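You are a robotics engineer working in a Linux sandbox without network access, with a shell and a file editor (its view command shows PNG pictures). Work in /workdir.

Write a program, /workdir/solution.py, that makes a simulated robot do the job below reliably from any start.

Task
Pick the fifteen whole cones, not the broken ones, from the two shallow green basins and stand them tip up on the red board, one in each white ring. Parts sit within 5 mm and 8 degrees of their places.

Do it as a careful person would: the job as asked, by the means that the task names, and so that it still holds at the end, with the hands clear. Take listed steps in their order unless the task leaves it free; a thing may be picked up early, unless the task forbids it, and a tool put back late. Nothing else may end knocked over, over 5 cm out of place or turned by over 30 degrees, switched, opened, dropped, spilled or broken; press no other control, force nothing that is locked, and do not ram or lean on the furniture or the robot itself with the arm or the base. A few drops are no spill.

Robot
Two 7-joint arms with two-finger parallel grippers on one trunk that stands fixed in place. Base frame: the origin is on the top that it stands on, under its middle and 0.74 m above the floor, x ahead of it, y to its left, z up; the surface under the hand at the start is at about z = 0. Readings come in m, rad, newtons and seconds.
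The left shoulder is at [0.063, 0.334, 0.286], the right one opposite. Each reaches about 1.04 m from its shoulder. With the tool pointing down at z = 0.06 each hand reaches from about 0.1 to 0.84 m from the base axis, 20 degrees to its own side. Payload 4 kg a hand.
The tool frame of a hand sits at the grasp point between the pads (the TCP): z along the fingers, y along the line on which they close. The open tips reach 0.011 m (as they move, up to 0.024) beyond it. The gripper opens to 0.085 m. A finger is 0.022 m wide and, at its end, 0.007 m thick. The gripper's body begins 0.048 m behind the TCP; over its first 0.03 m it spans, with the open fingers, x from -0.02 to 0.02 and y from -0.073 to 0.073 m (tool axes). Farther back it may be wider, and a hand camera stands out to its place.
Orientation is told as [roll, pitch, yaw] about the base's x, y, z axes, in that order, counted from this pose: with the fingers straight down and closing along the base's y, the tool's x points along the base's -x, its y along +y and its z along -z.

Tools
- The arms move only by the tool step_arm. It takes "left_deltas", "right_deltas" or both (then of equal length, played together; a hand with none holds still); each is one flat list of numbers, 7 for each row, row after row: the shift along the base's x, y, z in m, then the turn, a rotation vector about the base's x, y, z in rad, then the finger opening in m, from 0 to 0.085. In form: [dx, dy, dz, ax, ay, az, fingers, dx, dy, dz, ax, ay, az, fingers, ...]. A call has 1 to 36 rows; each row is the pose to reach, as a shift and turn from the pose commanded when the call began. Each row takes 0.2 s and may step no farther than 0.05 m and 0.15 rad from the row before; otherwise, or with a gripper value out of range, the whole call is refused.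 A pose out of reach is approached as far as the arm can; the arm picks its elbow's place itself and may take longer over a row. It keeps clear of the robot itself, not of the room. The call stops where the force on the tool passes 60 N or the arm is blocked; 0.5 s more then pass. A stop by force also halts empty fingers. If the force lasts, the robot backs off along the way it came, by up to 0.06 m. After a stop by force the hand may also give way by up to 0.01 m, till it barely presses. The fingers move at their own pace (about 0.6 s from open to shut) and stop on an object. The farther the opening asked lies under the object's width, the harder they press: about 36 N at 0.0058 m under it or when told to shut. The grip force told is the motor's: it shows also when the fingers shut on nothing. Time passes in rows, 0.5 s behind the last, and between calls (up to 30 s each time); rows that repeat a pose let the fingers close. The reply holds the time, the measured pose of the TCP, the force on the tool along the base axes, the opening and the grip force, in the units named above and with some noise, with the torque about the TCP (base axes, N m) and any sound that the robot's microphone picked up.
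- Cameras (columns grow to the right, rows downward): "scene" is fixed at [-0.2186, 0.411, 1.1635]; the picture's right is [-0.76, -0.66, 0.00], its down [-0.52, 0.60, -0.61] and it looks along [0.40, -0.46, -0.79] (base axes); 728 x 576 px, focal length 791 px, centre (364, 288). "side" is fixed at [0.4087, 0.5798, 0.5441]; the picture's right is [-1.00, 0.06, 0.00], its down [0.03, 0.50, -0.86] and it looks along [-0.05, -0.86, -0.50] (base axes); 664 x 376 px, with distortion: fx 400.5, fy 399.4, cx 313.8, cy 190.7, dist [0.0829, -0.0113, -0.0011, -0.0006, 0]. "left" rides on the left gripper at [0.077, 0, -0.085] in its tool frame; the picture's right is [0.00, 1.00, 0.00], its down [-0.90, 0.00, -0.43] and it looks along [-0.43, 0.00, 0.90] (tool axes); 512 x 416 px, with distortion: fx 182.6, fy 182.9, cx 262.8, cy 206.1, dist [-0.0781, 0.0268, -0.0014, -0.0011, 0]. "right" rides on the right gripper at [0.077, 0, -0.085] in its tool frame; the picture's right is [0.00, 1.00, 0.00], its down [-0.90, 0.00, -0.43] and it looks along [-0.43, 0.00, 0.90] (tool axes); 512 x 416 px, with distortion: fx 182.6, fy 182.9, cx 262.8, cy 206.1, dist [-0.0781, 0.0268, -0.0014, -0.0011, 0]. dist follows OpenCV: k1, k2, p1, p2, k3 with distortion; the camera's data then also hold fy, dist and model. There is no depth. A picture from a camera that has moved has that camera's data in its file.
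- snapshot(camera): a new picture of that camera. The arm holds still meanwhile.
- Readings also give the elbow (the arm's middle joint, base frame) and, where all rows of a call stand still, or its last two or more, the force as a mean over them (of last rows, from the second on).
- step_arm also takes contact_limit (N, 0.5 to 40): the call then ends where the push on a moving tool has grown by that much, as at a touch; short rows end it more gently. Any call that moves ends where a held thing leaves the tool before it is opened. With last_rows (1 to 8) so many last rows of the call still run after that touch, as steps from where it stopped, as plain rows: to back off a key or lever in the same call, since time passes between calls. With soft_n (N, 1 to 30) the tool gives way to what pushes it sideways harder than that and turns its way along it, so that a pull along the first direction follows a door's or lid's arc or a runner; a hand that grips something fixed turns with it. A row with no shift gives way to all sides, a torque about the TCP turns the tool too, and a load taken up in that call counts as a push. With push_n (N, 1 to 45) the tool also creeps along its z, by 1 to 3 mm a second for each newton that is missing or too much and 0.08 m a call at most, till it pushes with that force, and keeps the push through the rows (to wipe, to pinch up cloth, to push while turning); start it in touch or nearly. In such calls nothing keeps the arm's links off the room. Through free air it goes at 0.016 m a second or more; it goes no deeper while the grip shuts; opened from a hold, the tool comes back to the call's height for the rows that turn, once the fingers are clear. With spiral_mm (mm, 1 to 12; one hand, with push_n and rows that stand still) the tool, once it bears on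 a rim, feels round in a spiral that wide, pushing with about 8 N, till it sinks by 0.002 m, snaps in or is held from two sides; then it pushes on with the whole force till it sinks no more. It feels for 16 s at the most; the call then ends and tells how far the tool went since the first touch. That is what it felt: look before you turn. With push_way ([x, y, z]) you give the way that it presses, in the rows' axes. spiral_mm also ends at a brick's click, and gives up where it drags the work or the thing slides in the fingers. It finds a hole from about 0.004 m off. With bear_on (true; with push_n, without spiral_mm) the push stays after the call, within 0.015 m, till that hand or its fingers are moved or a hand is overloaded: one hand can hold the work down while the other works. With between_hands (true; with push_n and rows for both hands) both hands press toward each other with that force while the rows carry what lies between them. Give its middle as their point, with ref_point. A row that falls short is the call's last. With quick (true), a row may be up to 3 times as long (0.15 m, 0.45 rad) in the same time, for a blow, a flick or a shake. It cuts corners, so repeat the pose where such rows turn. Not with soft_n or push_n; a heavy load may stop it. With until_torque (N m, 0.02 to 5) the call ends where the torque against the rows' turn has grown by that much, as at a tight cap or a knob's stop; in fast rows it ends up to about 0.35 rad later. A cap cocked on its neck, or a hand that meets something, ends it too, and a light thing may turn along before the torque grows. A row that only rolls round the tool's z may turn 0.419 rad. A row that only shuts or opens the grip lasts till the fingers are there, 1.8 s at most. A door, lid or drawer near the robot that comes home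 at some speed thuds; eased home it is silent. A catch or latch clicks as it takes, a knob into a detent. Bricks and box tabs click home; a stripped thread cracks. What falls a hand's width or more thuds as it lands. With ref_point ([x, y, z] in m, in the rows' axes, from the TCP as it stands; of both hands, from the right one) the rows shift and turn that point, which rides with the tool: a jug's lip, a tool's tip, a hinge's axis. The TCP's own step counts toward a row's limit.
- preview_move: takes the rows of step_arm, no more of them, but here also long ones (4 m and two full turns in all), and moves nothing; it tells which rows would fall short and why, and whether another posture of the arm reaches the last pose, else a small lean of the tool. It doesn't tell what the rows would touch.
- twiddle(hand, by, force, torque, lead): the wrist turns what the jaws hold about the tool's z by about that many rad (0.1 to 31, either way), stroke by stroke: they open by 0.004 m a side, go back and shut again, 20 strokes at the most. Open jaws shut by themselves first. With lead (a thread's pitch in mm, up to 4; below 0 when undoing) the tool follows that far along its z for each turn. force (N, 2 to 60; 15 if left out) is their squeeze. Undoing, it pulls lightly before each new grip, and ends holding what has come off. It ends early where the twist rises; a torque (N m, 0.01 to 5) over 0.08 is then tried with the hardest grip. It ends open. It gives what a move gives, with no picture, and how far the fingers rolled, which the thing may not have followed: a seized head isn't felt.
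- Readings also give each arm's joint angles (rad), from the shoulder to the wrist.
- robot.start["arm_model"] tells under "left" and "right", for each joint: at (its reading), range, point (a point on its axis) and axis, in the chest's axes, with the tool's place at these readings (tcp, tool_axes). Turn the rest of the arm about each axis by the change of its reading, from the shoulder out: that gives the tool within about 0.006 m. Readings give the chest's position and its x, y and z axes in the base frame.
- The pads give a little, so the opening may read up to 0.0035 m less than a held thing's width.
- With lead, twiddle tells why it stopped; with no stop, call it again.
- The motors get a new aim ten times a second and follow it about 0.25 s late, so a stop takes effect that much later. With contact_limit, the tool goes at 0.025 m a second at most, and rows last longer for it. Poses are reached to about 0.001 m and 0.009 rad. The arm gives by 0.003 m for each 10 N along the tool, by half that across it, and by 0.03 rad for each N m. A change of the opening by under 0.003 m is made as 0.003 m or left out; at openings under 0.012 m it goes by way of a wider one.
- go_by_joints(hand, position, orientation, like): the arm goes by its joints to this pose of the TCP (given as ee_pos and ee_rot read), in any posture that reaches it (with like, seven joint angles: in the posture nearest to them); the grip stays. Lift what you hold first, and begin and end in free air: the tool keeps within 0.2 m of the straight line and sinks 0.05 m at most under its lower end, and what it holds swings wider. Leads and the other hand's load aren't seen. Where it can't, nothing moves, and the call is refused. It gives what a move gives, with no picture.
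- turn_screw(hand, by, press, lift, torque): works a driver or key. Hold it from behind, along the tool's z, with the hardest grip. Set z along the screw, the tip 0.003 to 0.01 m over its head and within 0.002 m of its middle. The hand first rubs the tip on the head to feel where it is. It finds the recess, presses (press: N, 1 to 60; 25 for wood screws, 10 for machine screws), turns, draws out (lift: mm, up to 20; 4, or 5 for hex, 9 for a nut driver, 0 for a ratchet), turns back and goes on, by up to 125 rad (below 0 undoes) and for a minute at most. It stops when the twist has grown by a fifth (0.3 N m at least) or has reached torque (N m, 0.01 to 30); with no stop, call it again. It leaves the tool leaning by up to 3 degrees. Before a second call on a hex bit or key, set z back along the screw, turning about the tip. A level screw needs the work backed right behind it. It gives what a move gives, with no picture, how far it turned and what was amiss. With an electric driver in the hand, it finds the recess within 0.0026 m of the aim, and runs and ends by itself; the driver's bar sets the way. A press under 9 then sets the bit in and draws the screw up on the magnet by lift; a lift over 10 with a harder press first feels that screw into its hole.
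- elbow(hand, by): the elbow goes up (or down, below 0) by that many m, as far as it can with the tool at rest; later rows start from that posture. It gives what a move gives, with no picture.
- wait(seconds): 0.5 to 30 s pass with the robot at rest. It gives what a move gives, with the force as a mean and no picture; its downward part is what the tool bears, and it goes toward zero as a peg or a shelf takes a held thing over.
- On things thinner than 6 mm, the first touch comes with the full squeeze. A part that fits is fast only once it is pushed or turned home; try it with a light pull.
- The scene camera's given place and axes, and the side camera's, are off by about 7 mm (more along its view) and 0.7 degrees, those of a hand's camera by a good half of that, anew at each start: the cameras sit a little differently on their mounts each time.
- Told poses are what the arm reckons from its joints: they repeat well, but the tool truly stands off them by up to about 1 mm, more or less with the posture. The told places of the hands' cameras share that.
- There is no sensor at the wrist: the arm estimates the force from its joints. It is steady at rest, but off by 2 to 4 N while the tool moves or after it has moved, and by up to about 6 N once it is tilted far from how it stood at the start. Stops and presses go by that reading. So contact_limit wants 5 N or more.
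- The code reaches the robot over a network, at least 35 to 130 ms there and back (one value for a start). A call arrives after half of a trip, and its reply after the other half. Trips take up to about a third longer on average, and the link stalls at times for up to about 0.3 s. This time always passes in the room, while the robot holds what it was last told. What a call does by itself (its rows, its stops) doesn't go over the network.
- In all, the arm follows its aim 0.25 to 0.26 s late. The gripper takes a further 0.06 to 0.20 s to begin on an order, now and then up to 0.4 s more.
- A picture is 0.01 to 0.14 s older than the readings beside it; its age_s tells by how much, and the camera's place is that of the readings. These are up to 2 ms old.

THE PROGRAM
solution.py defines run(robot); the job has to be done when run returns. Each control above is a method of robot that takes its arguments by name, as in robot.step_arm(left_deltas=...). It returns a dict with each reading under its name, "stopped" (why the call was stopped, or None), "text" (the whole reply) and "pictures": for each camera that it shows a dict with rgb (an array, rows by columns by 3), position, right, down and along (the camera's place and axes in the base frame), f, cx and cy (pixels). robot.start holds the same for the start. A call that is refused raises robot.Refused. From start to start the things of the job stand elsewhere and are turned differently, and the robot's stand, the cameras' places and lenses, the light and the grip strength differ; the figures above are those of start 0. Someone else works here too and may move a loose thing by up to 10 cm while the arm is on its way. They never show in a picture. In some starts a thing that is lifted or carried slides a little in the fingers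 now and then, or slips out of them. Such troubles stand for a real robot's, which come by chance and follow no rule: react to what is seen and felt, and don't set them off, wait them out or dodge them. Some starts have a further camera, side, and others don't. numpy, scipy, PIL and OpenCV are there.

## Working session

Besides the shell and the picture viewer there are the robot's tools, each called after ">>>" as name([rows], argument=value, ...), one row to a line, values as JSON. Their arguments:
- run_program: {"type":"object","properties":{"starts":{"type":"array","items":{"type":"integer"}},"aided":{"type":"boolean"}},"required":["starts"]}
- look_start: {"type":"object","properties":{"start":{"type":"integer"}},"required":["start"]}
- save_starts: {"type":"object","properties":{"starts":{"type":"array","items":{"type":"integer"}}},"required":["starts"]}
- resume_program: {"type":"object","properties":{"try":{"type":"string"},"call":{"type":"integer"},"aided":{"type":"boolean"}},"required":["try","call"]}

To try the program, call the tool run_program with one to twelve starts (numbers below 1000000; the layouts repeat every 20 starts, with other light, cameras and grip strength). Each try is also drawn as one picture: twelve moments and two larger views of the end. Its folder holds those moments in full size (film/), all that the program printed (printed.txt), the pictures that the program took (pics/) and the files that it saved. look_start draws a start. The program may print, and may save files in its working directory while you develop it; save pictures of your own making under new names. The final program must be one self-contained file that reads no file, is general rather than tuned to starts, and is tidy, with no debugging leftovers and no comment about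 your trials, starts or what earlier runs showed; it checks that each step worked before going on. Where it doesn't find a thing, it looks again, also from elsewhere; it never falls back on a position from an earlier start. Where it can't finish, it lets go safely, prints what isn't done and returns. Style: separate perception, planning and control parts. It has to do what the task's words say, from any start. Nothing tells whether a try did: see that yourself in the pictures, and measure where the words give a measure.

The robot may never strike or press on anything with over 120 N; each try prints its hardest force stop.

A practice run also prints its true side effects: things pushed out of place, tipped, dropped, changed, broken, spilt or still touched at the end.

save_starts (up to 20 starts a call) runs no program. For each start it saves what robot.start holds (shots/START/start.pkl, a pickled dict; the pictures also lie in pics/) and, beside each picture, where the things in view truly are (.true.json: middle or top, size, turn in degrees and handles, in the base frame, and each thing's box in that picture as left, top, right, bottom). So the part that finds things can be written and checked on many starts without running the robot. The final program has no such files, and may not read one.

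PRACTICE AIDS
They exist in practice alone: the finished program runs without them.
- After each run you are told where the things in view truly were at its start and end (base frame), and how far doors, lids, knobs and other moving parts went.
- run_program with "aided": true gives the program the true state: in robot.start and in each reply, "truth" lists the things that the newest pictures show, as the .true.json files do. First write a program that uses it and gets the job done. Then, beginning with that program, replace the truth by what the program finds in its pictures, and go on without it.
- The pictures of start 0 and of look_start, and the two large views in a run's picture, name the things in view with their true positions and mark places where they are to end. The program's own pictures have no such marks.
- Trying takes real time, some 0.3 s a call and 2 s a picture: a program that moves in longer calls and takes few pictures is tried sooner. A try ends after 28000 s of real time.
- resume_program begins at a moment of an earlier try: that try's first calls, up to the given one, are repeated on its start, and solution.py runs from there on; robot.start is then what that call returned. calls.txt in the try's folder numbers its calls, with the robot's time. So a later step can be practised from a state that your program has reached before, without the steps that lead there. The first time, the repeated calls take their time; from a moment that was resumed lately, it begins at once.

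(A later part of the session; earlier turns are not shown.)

View /workdir/dev/m0.png

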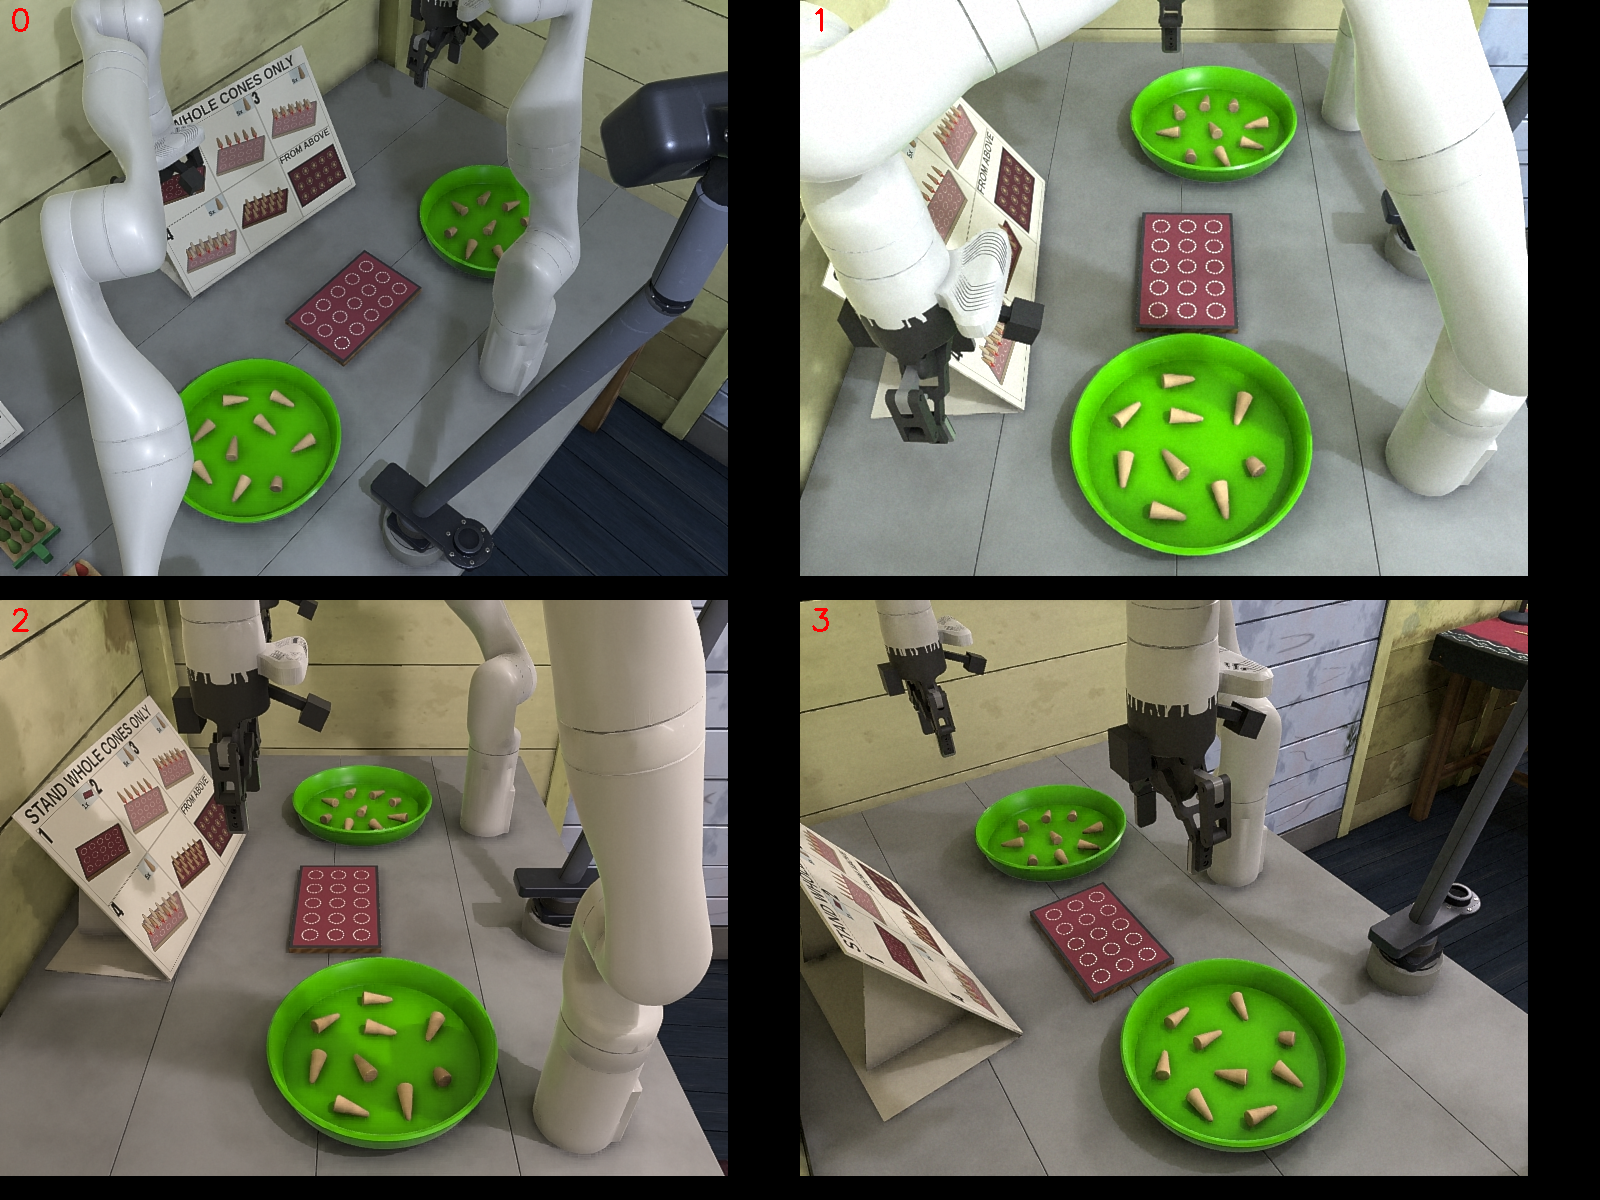

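View /workdir/dev/m4.png

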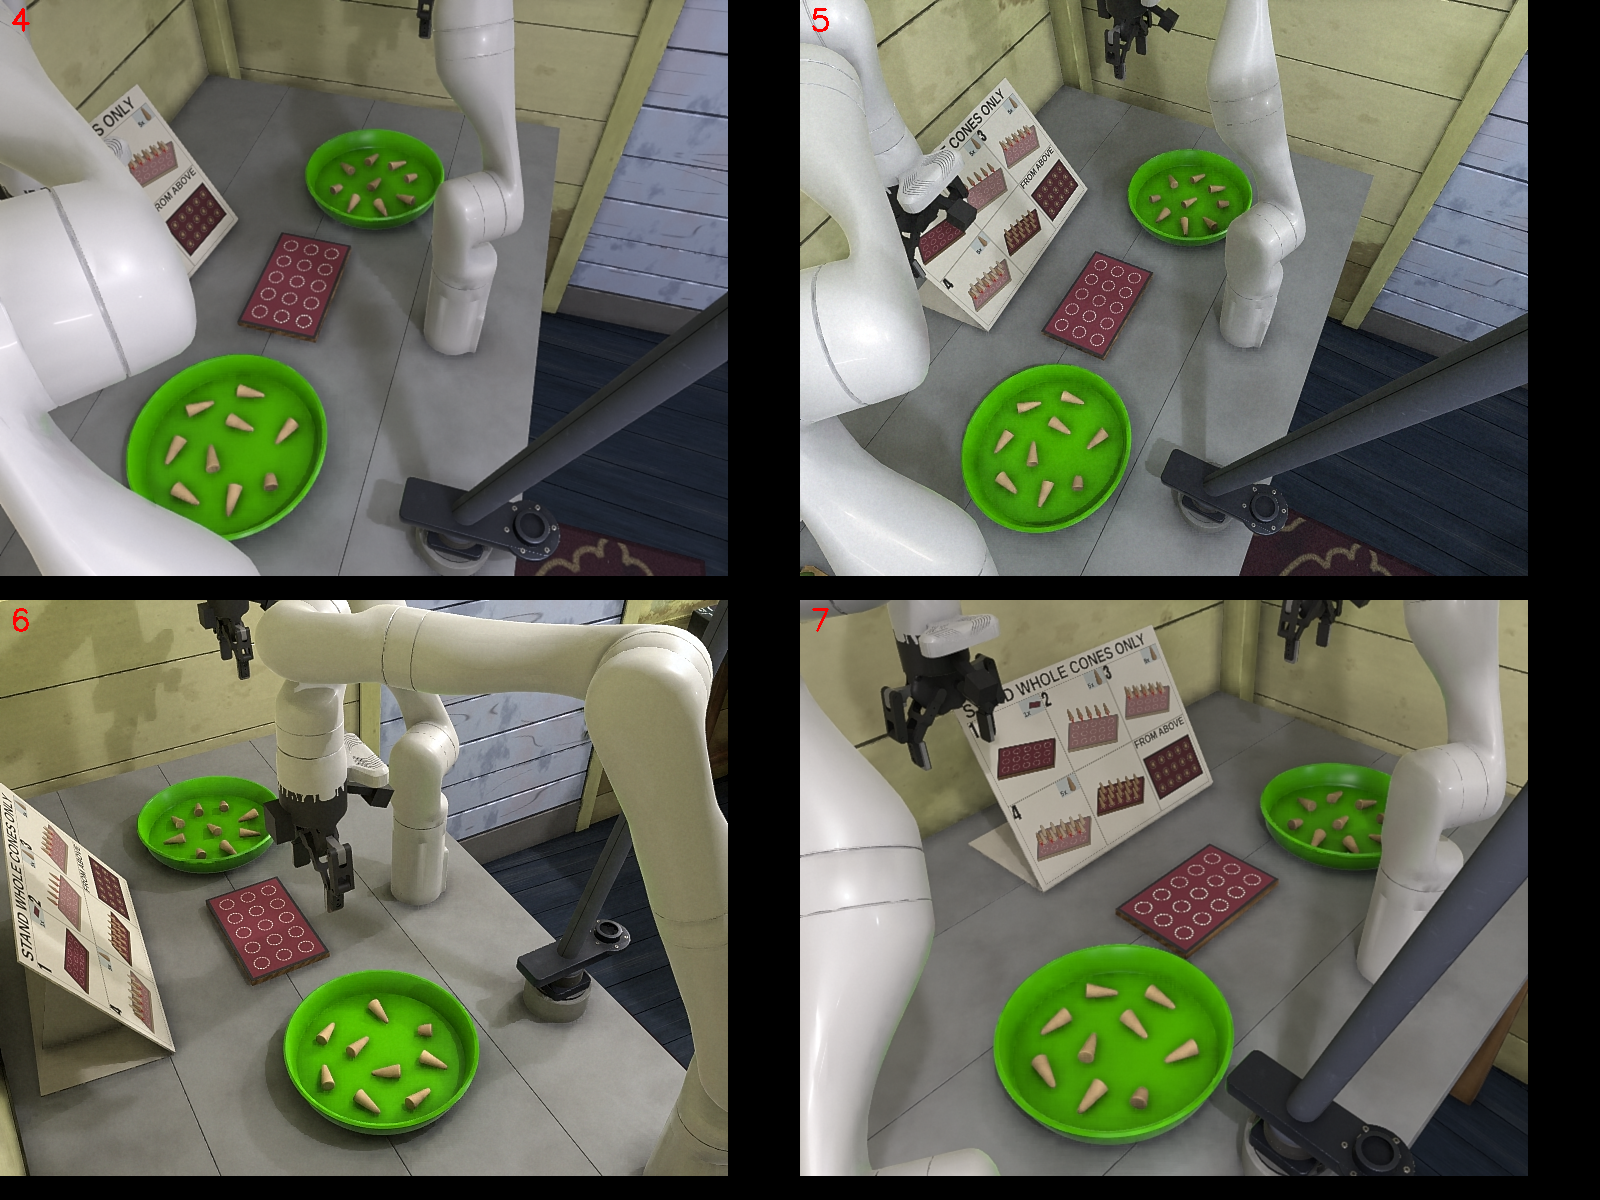

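View /workdir/dev/m8.png

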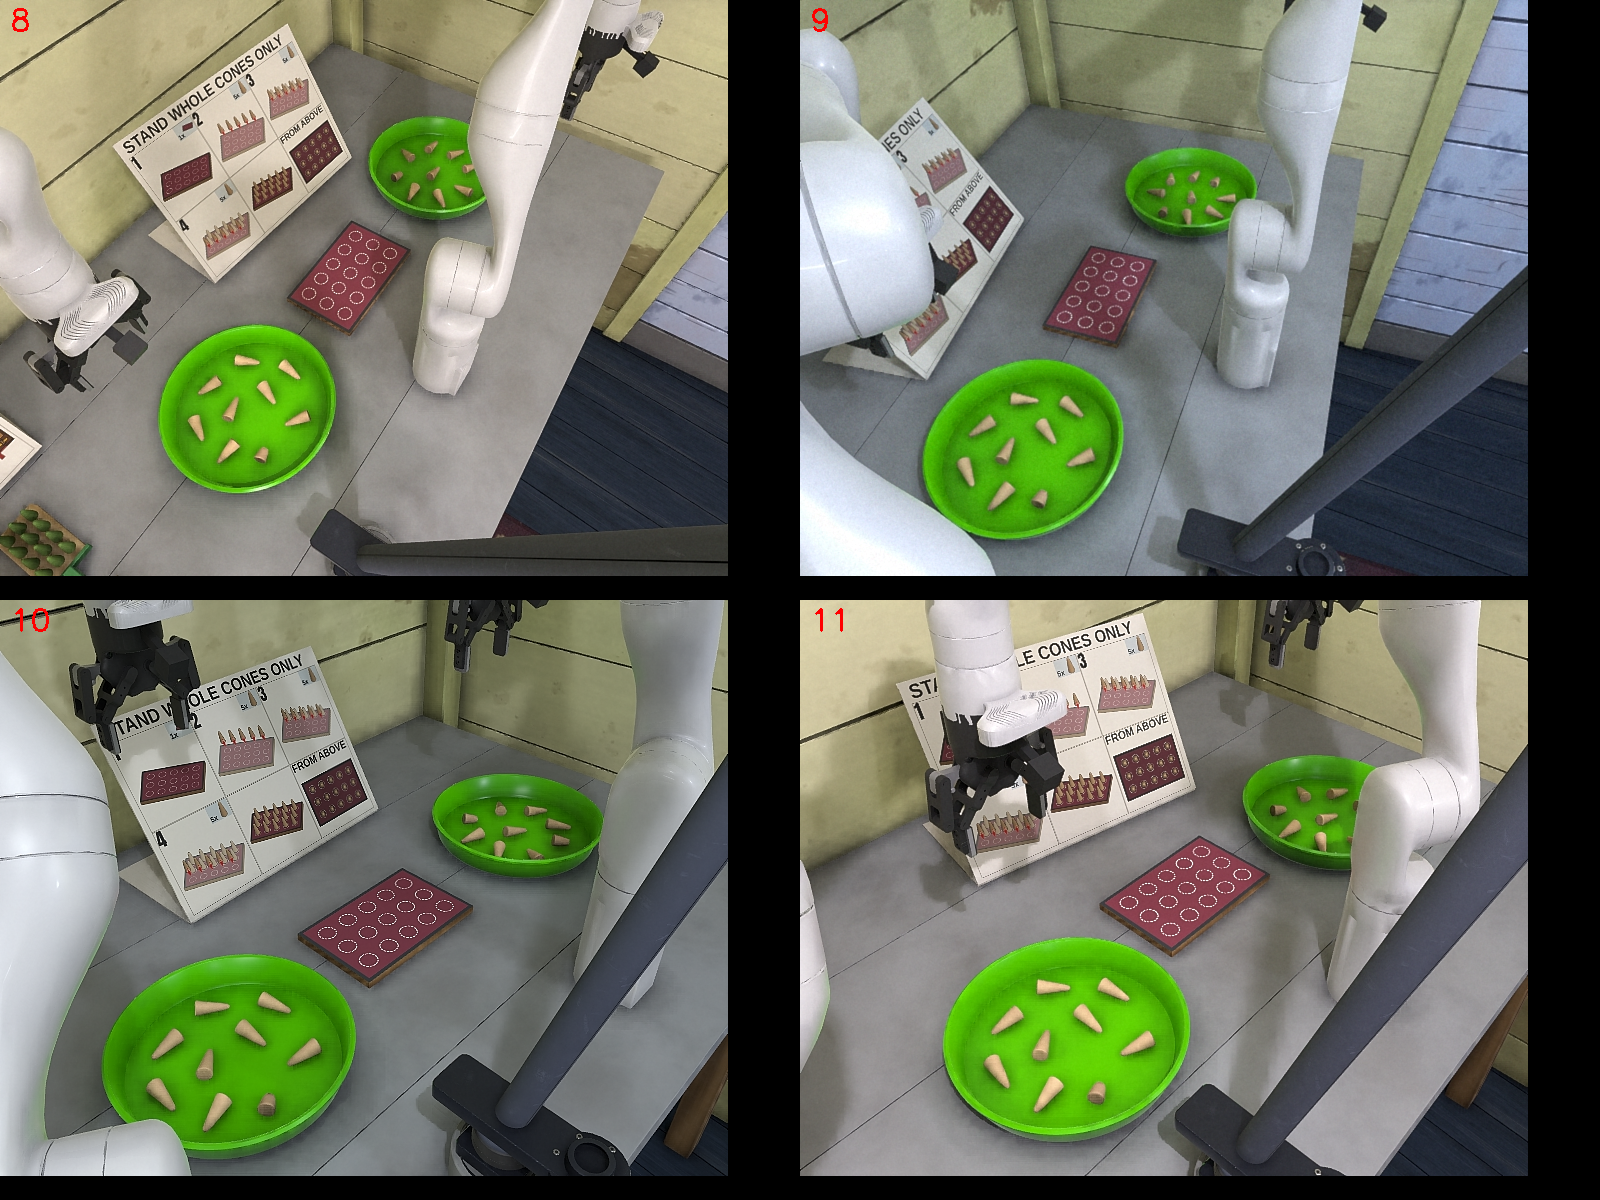

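View /workdir/dev/m12.png

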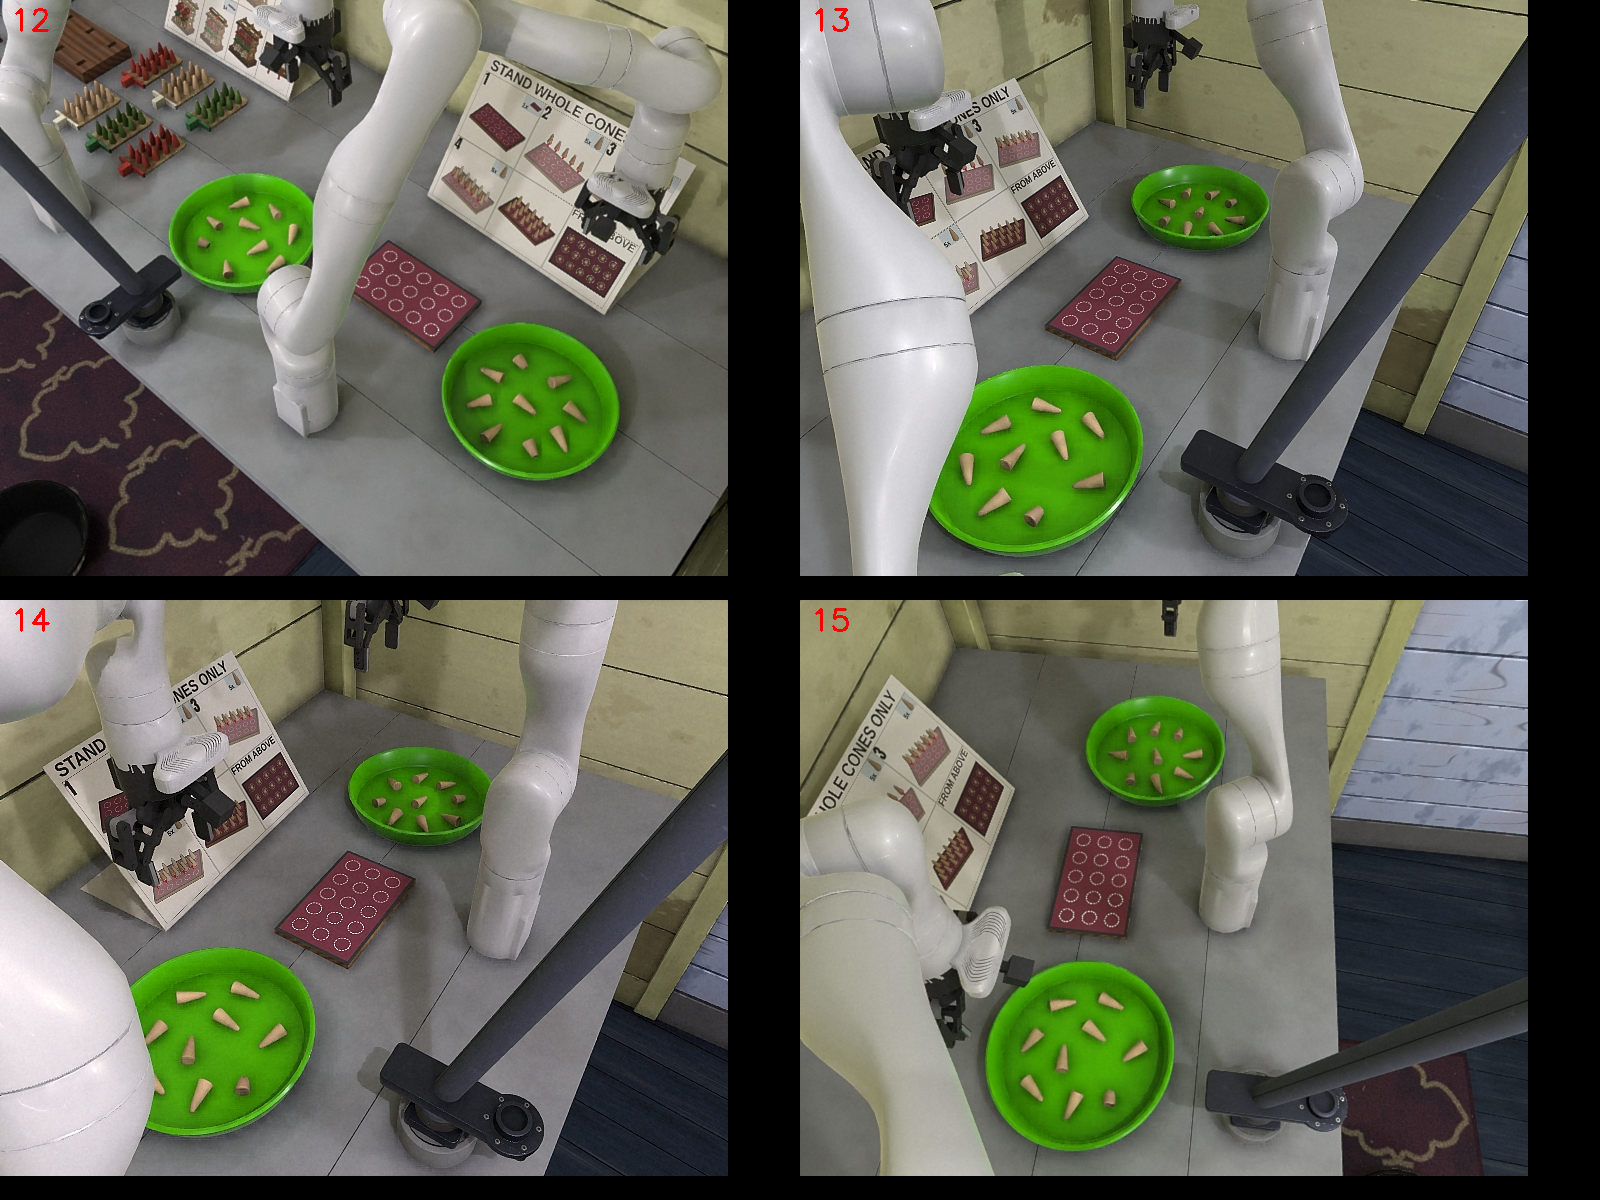

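View /workdir/dev/m16.png

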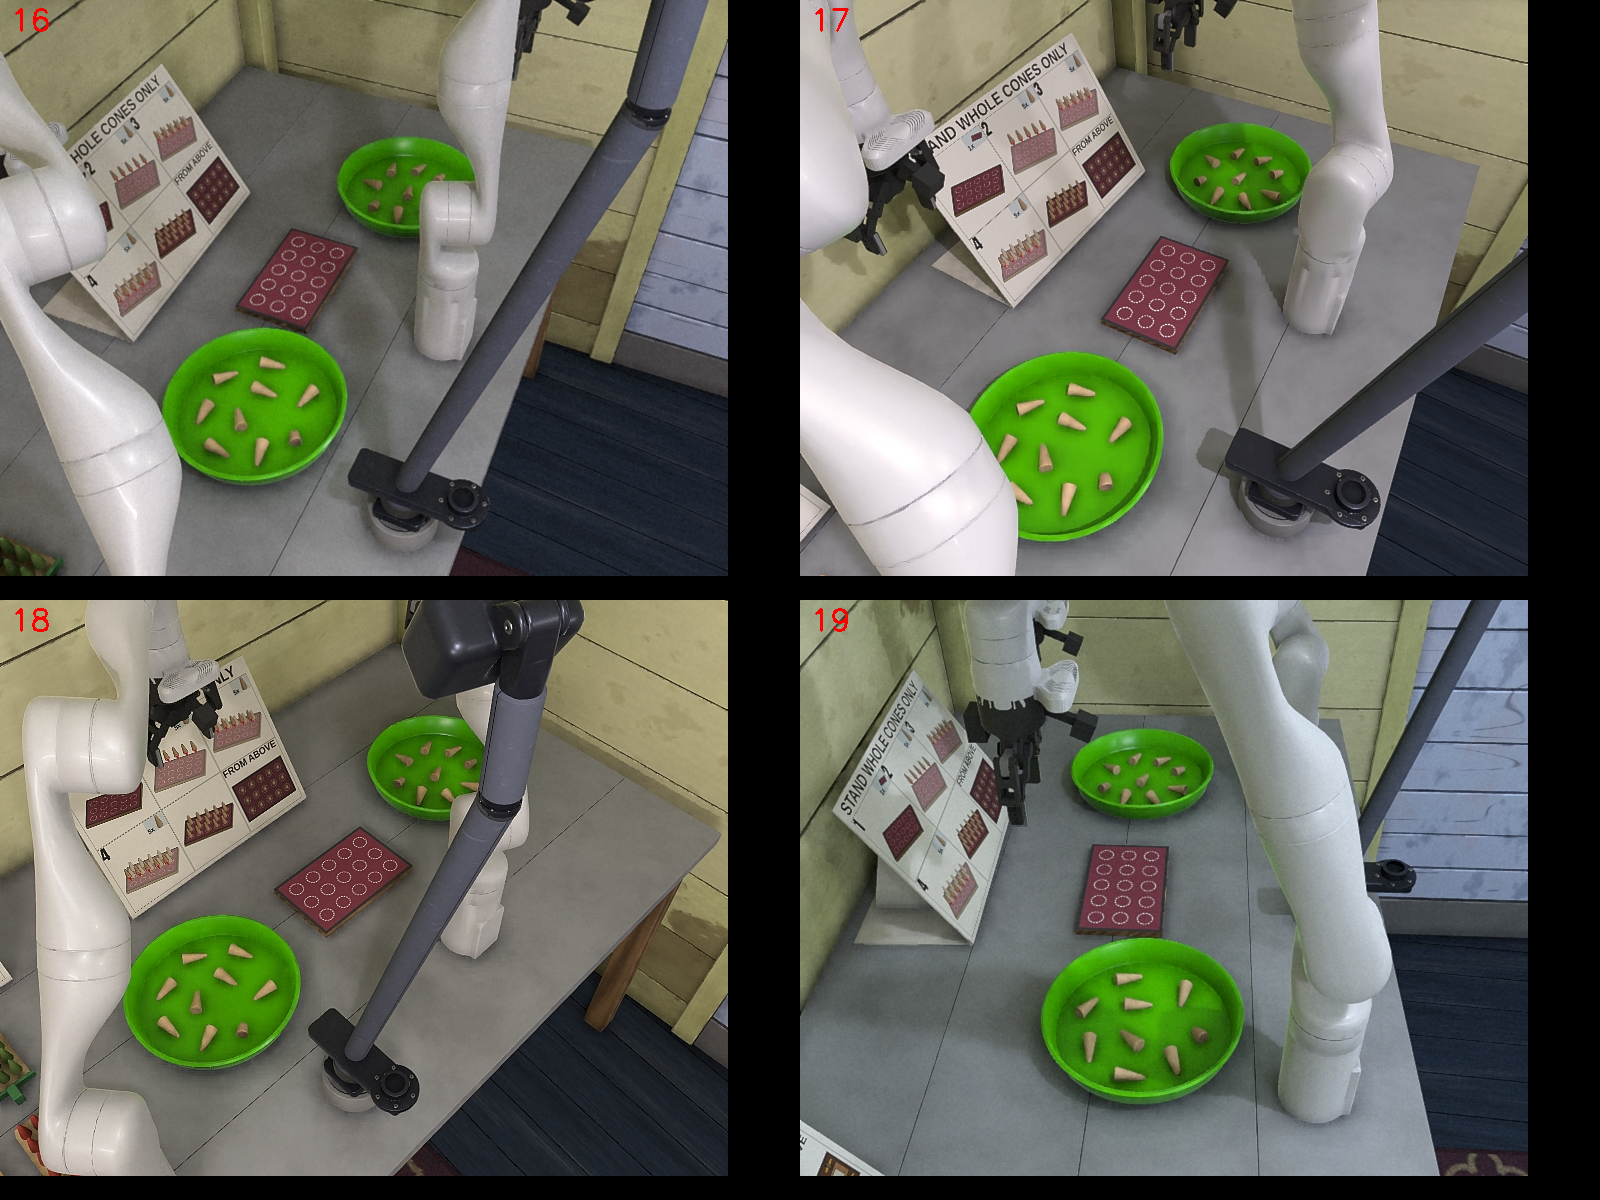

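```bash
cd /workdir; cat > solution.py <<'E'
import time, pickle, numpy as np
def brief(r):
    print({k:(v if k not in('pictures','truth','arm_model','text') else (list(v) if k=='pictures' else '...')) for k,v in r.items()})
def run(robot):
    print([m for m in dir(robot) if not m.startswith('_')])
    print(robot.start.get('truth'))
    t=time.time()
    r=robot.step_arm(right_deltas=[-0.02,0,0,0,0,0,0.085]); print(time.time()-t); brief(r); print(r['text'])
    t=time.time()
    r=robot.snapshot(camera='right'); print(time.time()-t); brief(r); print(r['text']); print(r.get('truth'))
    t=time.time()
    r=robot.preview_move(right_deltas=[-0.02,0.3,-0.1,0,0.9,0,0.085]); print(time.time()-t); brief(r); print(r['text'])
    t=time.time()
    r=robot.wait(seconds=1); print(time.time()-t); brief(r); print(r['text'])
    t=time.time()
    r=robot.go_by_joints(hand='right',position=[0.3,-0.26,0.15],orientation=[0,0,0]); print(time.time()-t); brief(r); print(r['text'])
    r=robot.snapshot(camera='right'); print(r.get('truth'))
    r=robot.snapshot(camera='scene'); print(r.get('truth'))
E
```

```text
(no output)
```

>>> run_program(starts=[0], aided=true)

```text
start 0: the program ran to its end; ended at 9 s after 7 calls; force stops 0; side effects: none; picture: runs/002_start0/film.png
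truly, at the start (base frame, m): whole cone middle [0.245, 0.125, 0.01], turned -76.0 degrees; whole cone middle [0.224, 0.007, 0.01], turned -106.0 degrees; whole cone middle [0.292, 0.022, 0.01], turned 0.0 degrees; whole cone middle [0.304, -0.031, 0.01], turned 14.0 degrees; whole cone middle [0.304, 0.082, 0.01], turned 129.0 degrees; whole cone middle [0.307, 0.144, 0.01], turned -8.0 degrees; whole cone middle [0.361, 0.096, 0.01], turned -90.0 degrees; whole cone middle [0.364, 0.02, 0.01], turned 50.0 degrees; whole cone middle [0.209, -0.531, 0.01], turned -24.0 degrees; whole cone middle [0.192, -0.585, 0.01], turned -176.0 degrees; whole cone middle [0.269, -0.66, 0.01], turned 75.0 degrees; whole cone middle [0.267, -0.582, 0.01], turned 100.0 degrees; whole cone middle [0.347, -0.582, 0.01], turned 166.0 degrees; whole cone middle [0.263, -0.503, 0.01], turned -72.0 degrees; whole cone middle [0.323, -0.641, 0.01], turned 98.0 degrees; broken cone middle [0.317, -0.517, 0.012], turned 87.0 degrees
truly, at the end (base frame, m): whole cone middle [0.245, 0.125, 0.01], turned -76.0 degrees; whole cone middle [0.224, 0.007, 0.01], turned -106.0 degrees; whole cone middle [0.292, 0.022, 0.01], turned 0.0 degrees; whole cone middle [0.304, -0.031, 0.01], turned 14.0 degrees; whole cone middle [0.304, 0.082, 0.01], turned 129.0 degrees; whole cone middle [0.307, 0.144, 0.01], turned -8.0 degrees; whole cone middle [0.361, 0.096, 0.01], turned -90.0 degrees; whole cone middle [0.364, 0.02, 0.01], turned 50.0 degrees; whole cone middle [0.209, -0.531, 0.01], turned -24.0 degrees; whole cone middle [0.192, -0.585, 0.01], turned -176.0 degrees; whole cone middle [0.269, -0.66, 0.01], turned 75.0 degrees; whole cone middle [0.267, -0.582, 0.01], turned 100.0 degrees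; whole cone middle [0.347, -0.582, 0.01], turned 166.0 degrees; whole cone middle [0.263, -0.503, 0.01], turned -72.0 degrees; whole cone middle [0.323, -0.641, 0.01], turned 98.0 degrees; ring board middle [0.345, -0.26, 0.006], turned -90.0 degrees
], 'yaw': 98.0, 'tilt': 99, 'foot_top_z': [-0.003, 0.023]}, {'name': 'ring board', 'centre': [0.345, -0.26, 0.006], 'size': [0.22, 0.14, 0.012], 'yaw': -90.0, 'tilt': 0, 'foot_top_z': [0.0, 0.012]}]
[{'name': 'whole cone', 'centre': [0.245, 0.125, 0.01], 'size': [0.019, 0.019, 0.042], 'yaw': -76.0, 'tilt': 99, 'foot_top_z': [-0.003, 0.023]}, {'name': 'whole cone', 'centre': [0.224, 0.007, 0.01], 'size': [0.019, 0.019, 0.042], 'yaw': -106.0, 'tilt': 99, 'foot_top_z': [-0.003, 0.023]}, {'name': 'whole cone', 'centre': [0.292, 0.022, 0.01], 'size': [0.019, 0.019, 0.042], 'yaw': 0.0, 'tilt': 99, 'foot_top_z': [-0.003, 0.023]}, {'name': 'whole cone', 'centre': [0.304, -0.031, 0.01], 'size': [0.019, 0.019, 0.042], 'yaw': 14.0, 'tilt': 99, 'foot_top_z': [-0.003, 0.023]}, {'name': 'whole cone', 'centre': [0.304, 0.082, 0.01], 'size': [0.019, 0.019, 0.042], 'yaw': 129.0, 'tilt': 99, 'foot_top_z': [-0.003, 0.023]}, {'name': 'whole cone', 'centre': [0.307, 0.144, 0.01], 'size': [0.019, 0.019, 0.042], 'yaw': -8.0, 'tilt': 99, 'foot_top_z': [-0.003, 0.023]}, {'name': 'whole cone', 'centre': [0.361, 0.096, 0.01], 'size': [0.019, 0.019, 0.042], 'yaw': -90.0, 'tilt': 99, 'foot_top_z': [-0.003, 0.023]}, {'name': 'whole cone', 'centre': [0.364, 0.02, 0.01], 'size': [0.019, 0.019, 0.042], 'yaw': 50.0, 'tilt': 99, 'foot_top_z': [-0.003, 0.023]}, {'name': 'whole cone', 'centre': [0.209, -0.531, 0.01], 'size': [0.019, 0.019, 0.042], 'yaw': -24.0, 'tilt': 99, 'foot_top_z': [-0.003, 0.023]}, {'name': 'whole cone', 'centre': [0.192, -0.585, 0.01],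 'size': [0.019, 0.019, 0.042], 'yaw': -176.0, 'tilt': 99, 'foot_top_z': [-0.003, 0.023]}, {'name': 'whole cone', 'centre': [0.269, -0.66, 0.01], 'size': [0.019, 0.019, 0.042], 'yaw': 75.0, 'tilt': 99, 'foot_top_z': [-0.003, 0.023]}, {'name': 'whole cone', 'centre': [0.267, -0.582, 0.01], 'size': [0.019, 0.019, 0.042], 'yaw': 100.0, 'tilt': 99, 'foot_top_z': [-0.003, 0.023]}, {'name': 'whole cone', 'centre': [0.347, -0.582, 0.01], 'size': [0.019, 0.019, 0.042], 'yaw': 166.0, 'tilt': 99, 'foot_top_z': [-0.003, 0.023]}, {'name': 'whole cone', 'centre': [0.263, -0.503, 0.01], 'size': [0.019, 0.019, 0.042], 'yaw': -72.0, 'tilt': 99, 'foot_top_z': [-0.003, 0.023]}, {'name': 'whole cone', 'centre': [0.323, -0.641, 0.01], 'size': [0.019, 0.019, 0.042], 'yaw': 98.0, 'tilt': 99, 'foot_top_z': [-0.003, 0.023]}, {'name': 'ring board', 'centre': [0.345, -0.26, 0.006], 'size': [0.22, 0.14, 0.012], 'yaw': -90.0, 'tilt': 0, 'foot_top_z': [0.0, 0.012]}]
```

```bash
cd /workdir; ls -R runs/002_start0; cat runs/002_start0/calls.txt; cut -c1-1200 runs/002_start0/printed.txt | grep -v "^\[{'name"
```

```text
runs/002_start0:
calls.txt
film
film.png
pics
printed.txt
solution.py

runs/002_start0/film:
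00_0s.png
01_0s.png
02_9s.png
03_9s.png
04_9s.png
05_9s.png
06_9s.png
07_9s.png
08_9s.png
09_9s.png
10_9s.png
11_9s.png

runs/002_start0/pics:
000_left.json
000_left.png
000_right.json
000_right.png
000_scene.json
000_scene.png
000_side.json
000_side.png
002_right.json
002_right.png
007_right.json
007_right.png
008_scene.json
008_scene.png
1 1.3 s step_arm
2 1.3 s snapshot
3 1.4 s preview_move
4 2.9 s wait
5 8.8 s go_by_joints
6 8.8 s snapshot
7 9.0 s snapshot
['Refused', 'start']
0.6045935153961182
{'stopped': None, 'text': '...', 't': 1.3, 'left_ee_pos': [0.5415, -0.0485, 0.3001], 'left_ee_rot': [0.0, -0.002, 0.001], 'left_wrist_force': [0.1, 0.1, -0.2], 'left_moment': [0.0, 0.03, -0.01], 'left_grip_width': 0.0853, 'left_finger_force': 0.0, 'left_joint angles': [0.607, 0.799, -0.176, 0.686, 0.127, 1.663, 2.421], 'left_elbow': [0.31, 0.1628, 0.5801], 'right_ee_pos': [0.3791, -0.531, 0.3459], 'right_ee_rot': [-0.002, 0.0, 0.0], 'right_wrist_force': [0.9, 0.6, 0.7], 'right_moment': [0.12, 0.16, -0.08], 'right_grip_width': 0.0853, 'right_finger_force': 0.0, 'right_joint angles': [0.002, 0.171, 0.688, 1.578, -0.108, 1.429, -2.447], 'right_elbow': [0.1359, -0.3368, 0.6997], "right joints allow a turn about the tool's z of": [0.698, -5.585], 'chest position': [-0.0002, -0.0003, 0.286], 'chest axes': [[1.0, 0.0, 0.0], [0.0, 1.0, 0.0], [0.0, 0.0, 1.0]], 'truth': '...', 'pictures': []}
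t: 1.3
left_ee_pos: [0.5415, -0.0485, 0.3001]
left_ee_rot: [0.0, -0.002, 0.001]
left_wrist_force: [0.1, 0.1, -0.2]
left_moment: [0.0, 0.03, -0.01]
left_grip_width: 0.0853
left_finger_force: 0.0
left_joint angles: [0.607, 0.799, -0.176, 0.686, 0.127, 1.663, 2.421]
left_elbow: [0.31, 0.1628, 0.5801]
right_ee_pos: [0.3791, -0.531, 0.3459]
right_ee_rot: [-0.002, 0.0, 0.0]
right_wrist_force: [0.9, 0.6, 0.7]
right_moment: [0.12, 0.16, -0.08]
right_grip_width: 0.0853
right_finger_force: 0.0
right_joint angles: [0.002, 0.171, 0.688, 1.578, -0.108, 1.429, -2.447]
right_elbow: [0.1359, -0.3368, 0.6997]
right joints allow a turn about the tool's z of: [0.698, -5.585]
chest position: [-0.0002, -0.0003, 0.286]
chest axes: [[1.0, 0.0, 0.0], [0.0, 1.0, 0.0], [0.0, 0.0, 1.0]]
0.40526461601257324
{'stopped': None, 'text': '...', 'taken': '', 'truth': '...', 'pictures': ['right']}
taken
0.08050322532653809
{'stopped': None, 'text': '...', 'every row is in reach': '', 'truth': '...', 'pictures': []}
every row is in reach
0.6535351276397705
{'stopped': None, 'text': '...', 't': 2.9, 'left_ee_pos': [0.5415, -0.0485, 0.3001], 'left_ee_rot': [0.0, -0.002, 0.001], 'left_wrist_force': [0.1, 0.1, -0.2], 'left_mean force': [0.07, 0.07, -0.18], 'left_moment': [-0.02, 0.03, -0.01], 'left_grip_width': 0.0853, 'left_finger_force': 0.1, 'left_joint angles': [0.607, 0.799, -0.176, 0.686, 0.127, 1.663, 2.421], 'left_elbow': [0.31, 0.1628, 0.5801], 'right_ee_pos': [0.3792, -0.531, 0.3458], 'right_ee_rot': [-0.002, 0.0, 0.0], 'right_wrist_force': [0.9, 0.5, 0.8], 'right_mean force': [0.9, 0.49, 0.76], 'right_moment': [0.13, 0.15, -0.08], 'right_grip_width': 0.0853, 'right_finger_force': 0.0, 'right_joint angles': [0.002, 0.171, 0.688, 1.578, -0.108, 1.431, -2.447], 'right_elbow': [0.1359, -0.3368, 0.6997],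 'chest position': [-0.0002, -0.0003, 0.286], 'chest axes': [[1.0, 0.0, 0.0], [0.0, 1.0, 0.0], [0.0, 0.0, 1.0]], 'truth': '...', 'pictures': []}
t: 2.9
left_ee_pos: [0.5415, -0.0485, 0.3001]
left_ee_rot: [0.0, -0.002, 0.001]
left_wrist_force: [0.1, 0.1, -0.2]
left_mean force: [0.07, 0.07, -0.18]
left_moment: [-0.02, 0.03, -0.01]
left_grip_width: 0.0853
left_finger_force: 0.1
left_joint angles: [0.607, 0.799, -0.176, 0.686, 0.127, 1.663, 2.421]
left_elbow: [0.31, 0.1628, 0.5801]
right_ee_pos: [0.3792, -0.531, 0.3458]
right_ee_rot: [-0.002, 0.0, 0.0]
right_wrist_force: [0.9, 0.5, 0.8]
right_mean force: [0.9, 0.49, 0.76]
right_moment: [0.13, 0.15, -0.08]
right_grip_width: 0.0853
right_finger_force: 0.0
right_joint angles: [0.002, 0.171, 0.688, 1.578, -0.108, 1.431, -2.447]
right_elbow: [0.1359, -0.3368, 0.6997]
chest position: [-0.0002, -0.0003, 0.286]
chest axes: [[1.0, 0.0, 0.0], [0.0, 1.0, 0.0], [0.0, 0.0, 1.0]]
2.6297340393066406
{'stopped': None, 'text': '...', 't': 8.8, 'left_ee_pos': [0.5415, -0.0485, 0.3002], 'left_ee_rot': [0.0, -0.002, 0.001], 'left_wrist_force': [0.1, 0.0, -0.2], 'left_moment': [0.01, 0.03, -0.01], 'left_grip_width': 0.0853, 'left_finger_force': 0.1, 'left_joint angles': [0.607, 0.799, -0.176, 0.686, 0.127, 1.663, 2.421], 'left_elbow': [0.31, 0.1628, 0.5801], 'right_ee_pos': [0.3001, -0.2599, 0.1502], 'right_ee_rot': [0.002, -0.002, 0.0], 'right_wrist_force': [-0.4, 1.1, 1.6], 'right_moment': [-0.05, -0.11, 0.14], 'right_grip_width': 0.0853, 'right_finger_force': 0.1, 'right_joint angles': [-1.796, -0.785, -1.354, 2.313, -0.84, 1.197, -2.231], 'right_elbow': [0.1169, -0.0341, 0.5789], 'chest position': [-0.0002, -0.0003, 0.286], 'chest axes': [[1.0, 0.0, 0.0], [0.0, 1.0, 0.0], [0.0, 0.0, 1.0]], 'truth': '...', 'pictures': []}
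t: 8.8
left_ee_pos: [0.5415, -0.0485, 0.3002]
left_ee_rot: [0.0, -0.002, 0.001]
left_wrist_force: [0.1, 0.0, -0.2]
left_moment: [0.01, 0.03, -0.01]
left_grip_width: 0.0853
left_finger_force: 0.1
left_joint angles: [0.607, 0.799, -0.176, 0.686, 0.127, 1.663, 2.421]
left_elbow: [0.31, 0.1628, 0.5801]
right_ee_pos: [0.3001, -0.2599, 0.1502]
right_ee_rot: [0.002, -0.002, 0.0]
right_wrist_force: [-0.4, 1.1, 1.6]
right_moment: [-0.05, -0.11, 0.14]
right_grip_width: 0.0853
right_finger_force: 0.1
right_joint angles: [-1.796, -0.785, -1.354, 2.313, -0.84, 1.197, -2.231]
right_elbow: [0.1169, -0.0341, 0.5789]
chest position: [-0.0002, -0.0003, 0.286]
chest axes: [[1.0, 0.0, 0.0], [0.0, 1.0, 0.0], [0.0, 0.0, 1.0]]
```

View /workdir/runs/002_start0/film.png

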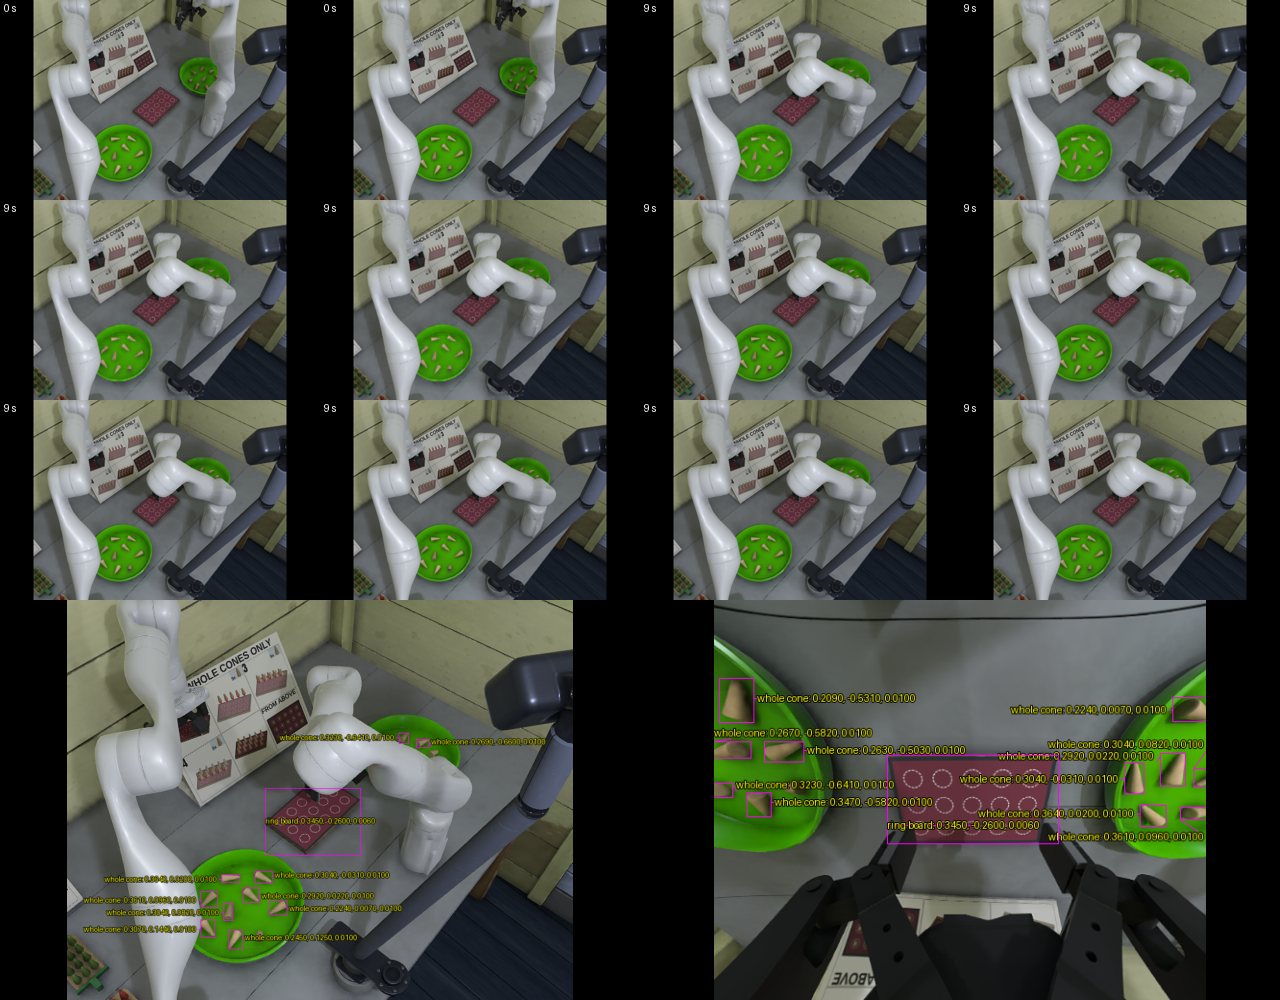

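```bash
cd /workdir; cat > solution.py <<'E'
import time, pickle, numpy as np
from scipy.spatial.transform import Rotation as Rot
R0=np.diag([-1.,1,-1])
def rpy(R): return Rot.from_matrix(R@R0).as_euler('xyz').tolist()
def pose(r,h): return np.array(r[h+'_ee_pos']), Rot.from_euler('xyz',r[h+'_ee_rot']).as_matrix()@R0
LOG=[]
def run(robot):
    S={'r':robot.start}
    def move(h,p,R,w):
        p0,Ra=pose(S['r'],h)
        d=np.array(p)-p0; rv=Rot.from_matrix(R@Ra.T).as_rotvec()
        n=int(max(1,np.ceil(np.linalg.norm(d)/0.045),np.ceil(np.linalg.norm(rv)/0.14)))
        rows=[]
        for i in range(1,n+1): rows+= list(d*i/n)+list(rv*i/n)+[w]
        rows+=rows[-7:]*3
        r=robot.step_arm(**{h+'_deltas':[float(x) for x in rows]}); S['r']=r
        print(h,r['stopped'],r[h+'_ee_pos'],r[h+'_ee_rot'],r[h+'_joint angles'],r[h+'_grip_width'])
    def snap(c):
        p=robot.snapshot(camera=c)['pictures'][c]
        LOG.append((c,p,{k:v for k,v in S['r'].items() if k not in('pictures','truth')}))
    Rz=lambda a:Rot.from_euler('z',a).as_matrix()
    Rx=lambda a:Rot.from_euler('x',a).as_matrix()
    move('left',[0.40,0.05,0.30],R0,0.085)
    Rr=Rx(1.45)@Rz(-np.pi/2)@R0
    move('right',[0.40,-0.35,0.35],Rx(0.6)@Rz(-np.pi/2)@R0,0.085)
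    move('right',[0.40,-0.08,0.36],Rr,0.085)
    for yaw,w in ((0,0.085),(0,0.02),(0.8,0.02),(1.57,0.02),(1.57,0.0),(1.57,0.034),(1.57,0.085)):
        move('left',[0.40,0.05,0.30],Rz(yaw)@R0,w)
        snap('right')
    move('right',[0.40,-0.3,0.36],Rr,0.085)
    cam=robot.start['pictures']['side']
    c=cam['position']+0.33*cam['along']
    T=Rx(-0.527)
    for yaw,w in ((0,0.02),(0.8,0.02),(1.57,0.02),(1.57,0.034),(1.57,0.085),(3.14,0.02)):
        R=T@Rz(yaw)@R0
        move('left',c+0.09*R[:,2],R,w)
        snap('side')
    pickle.dump(LOG,open('log.pkl','wb'))
E
```

```text
(no output)
```

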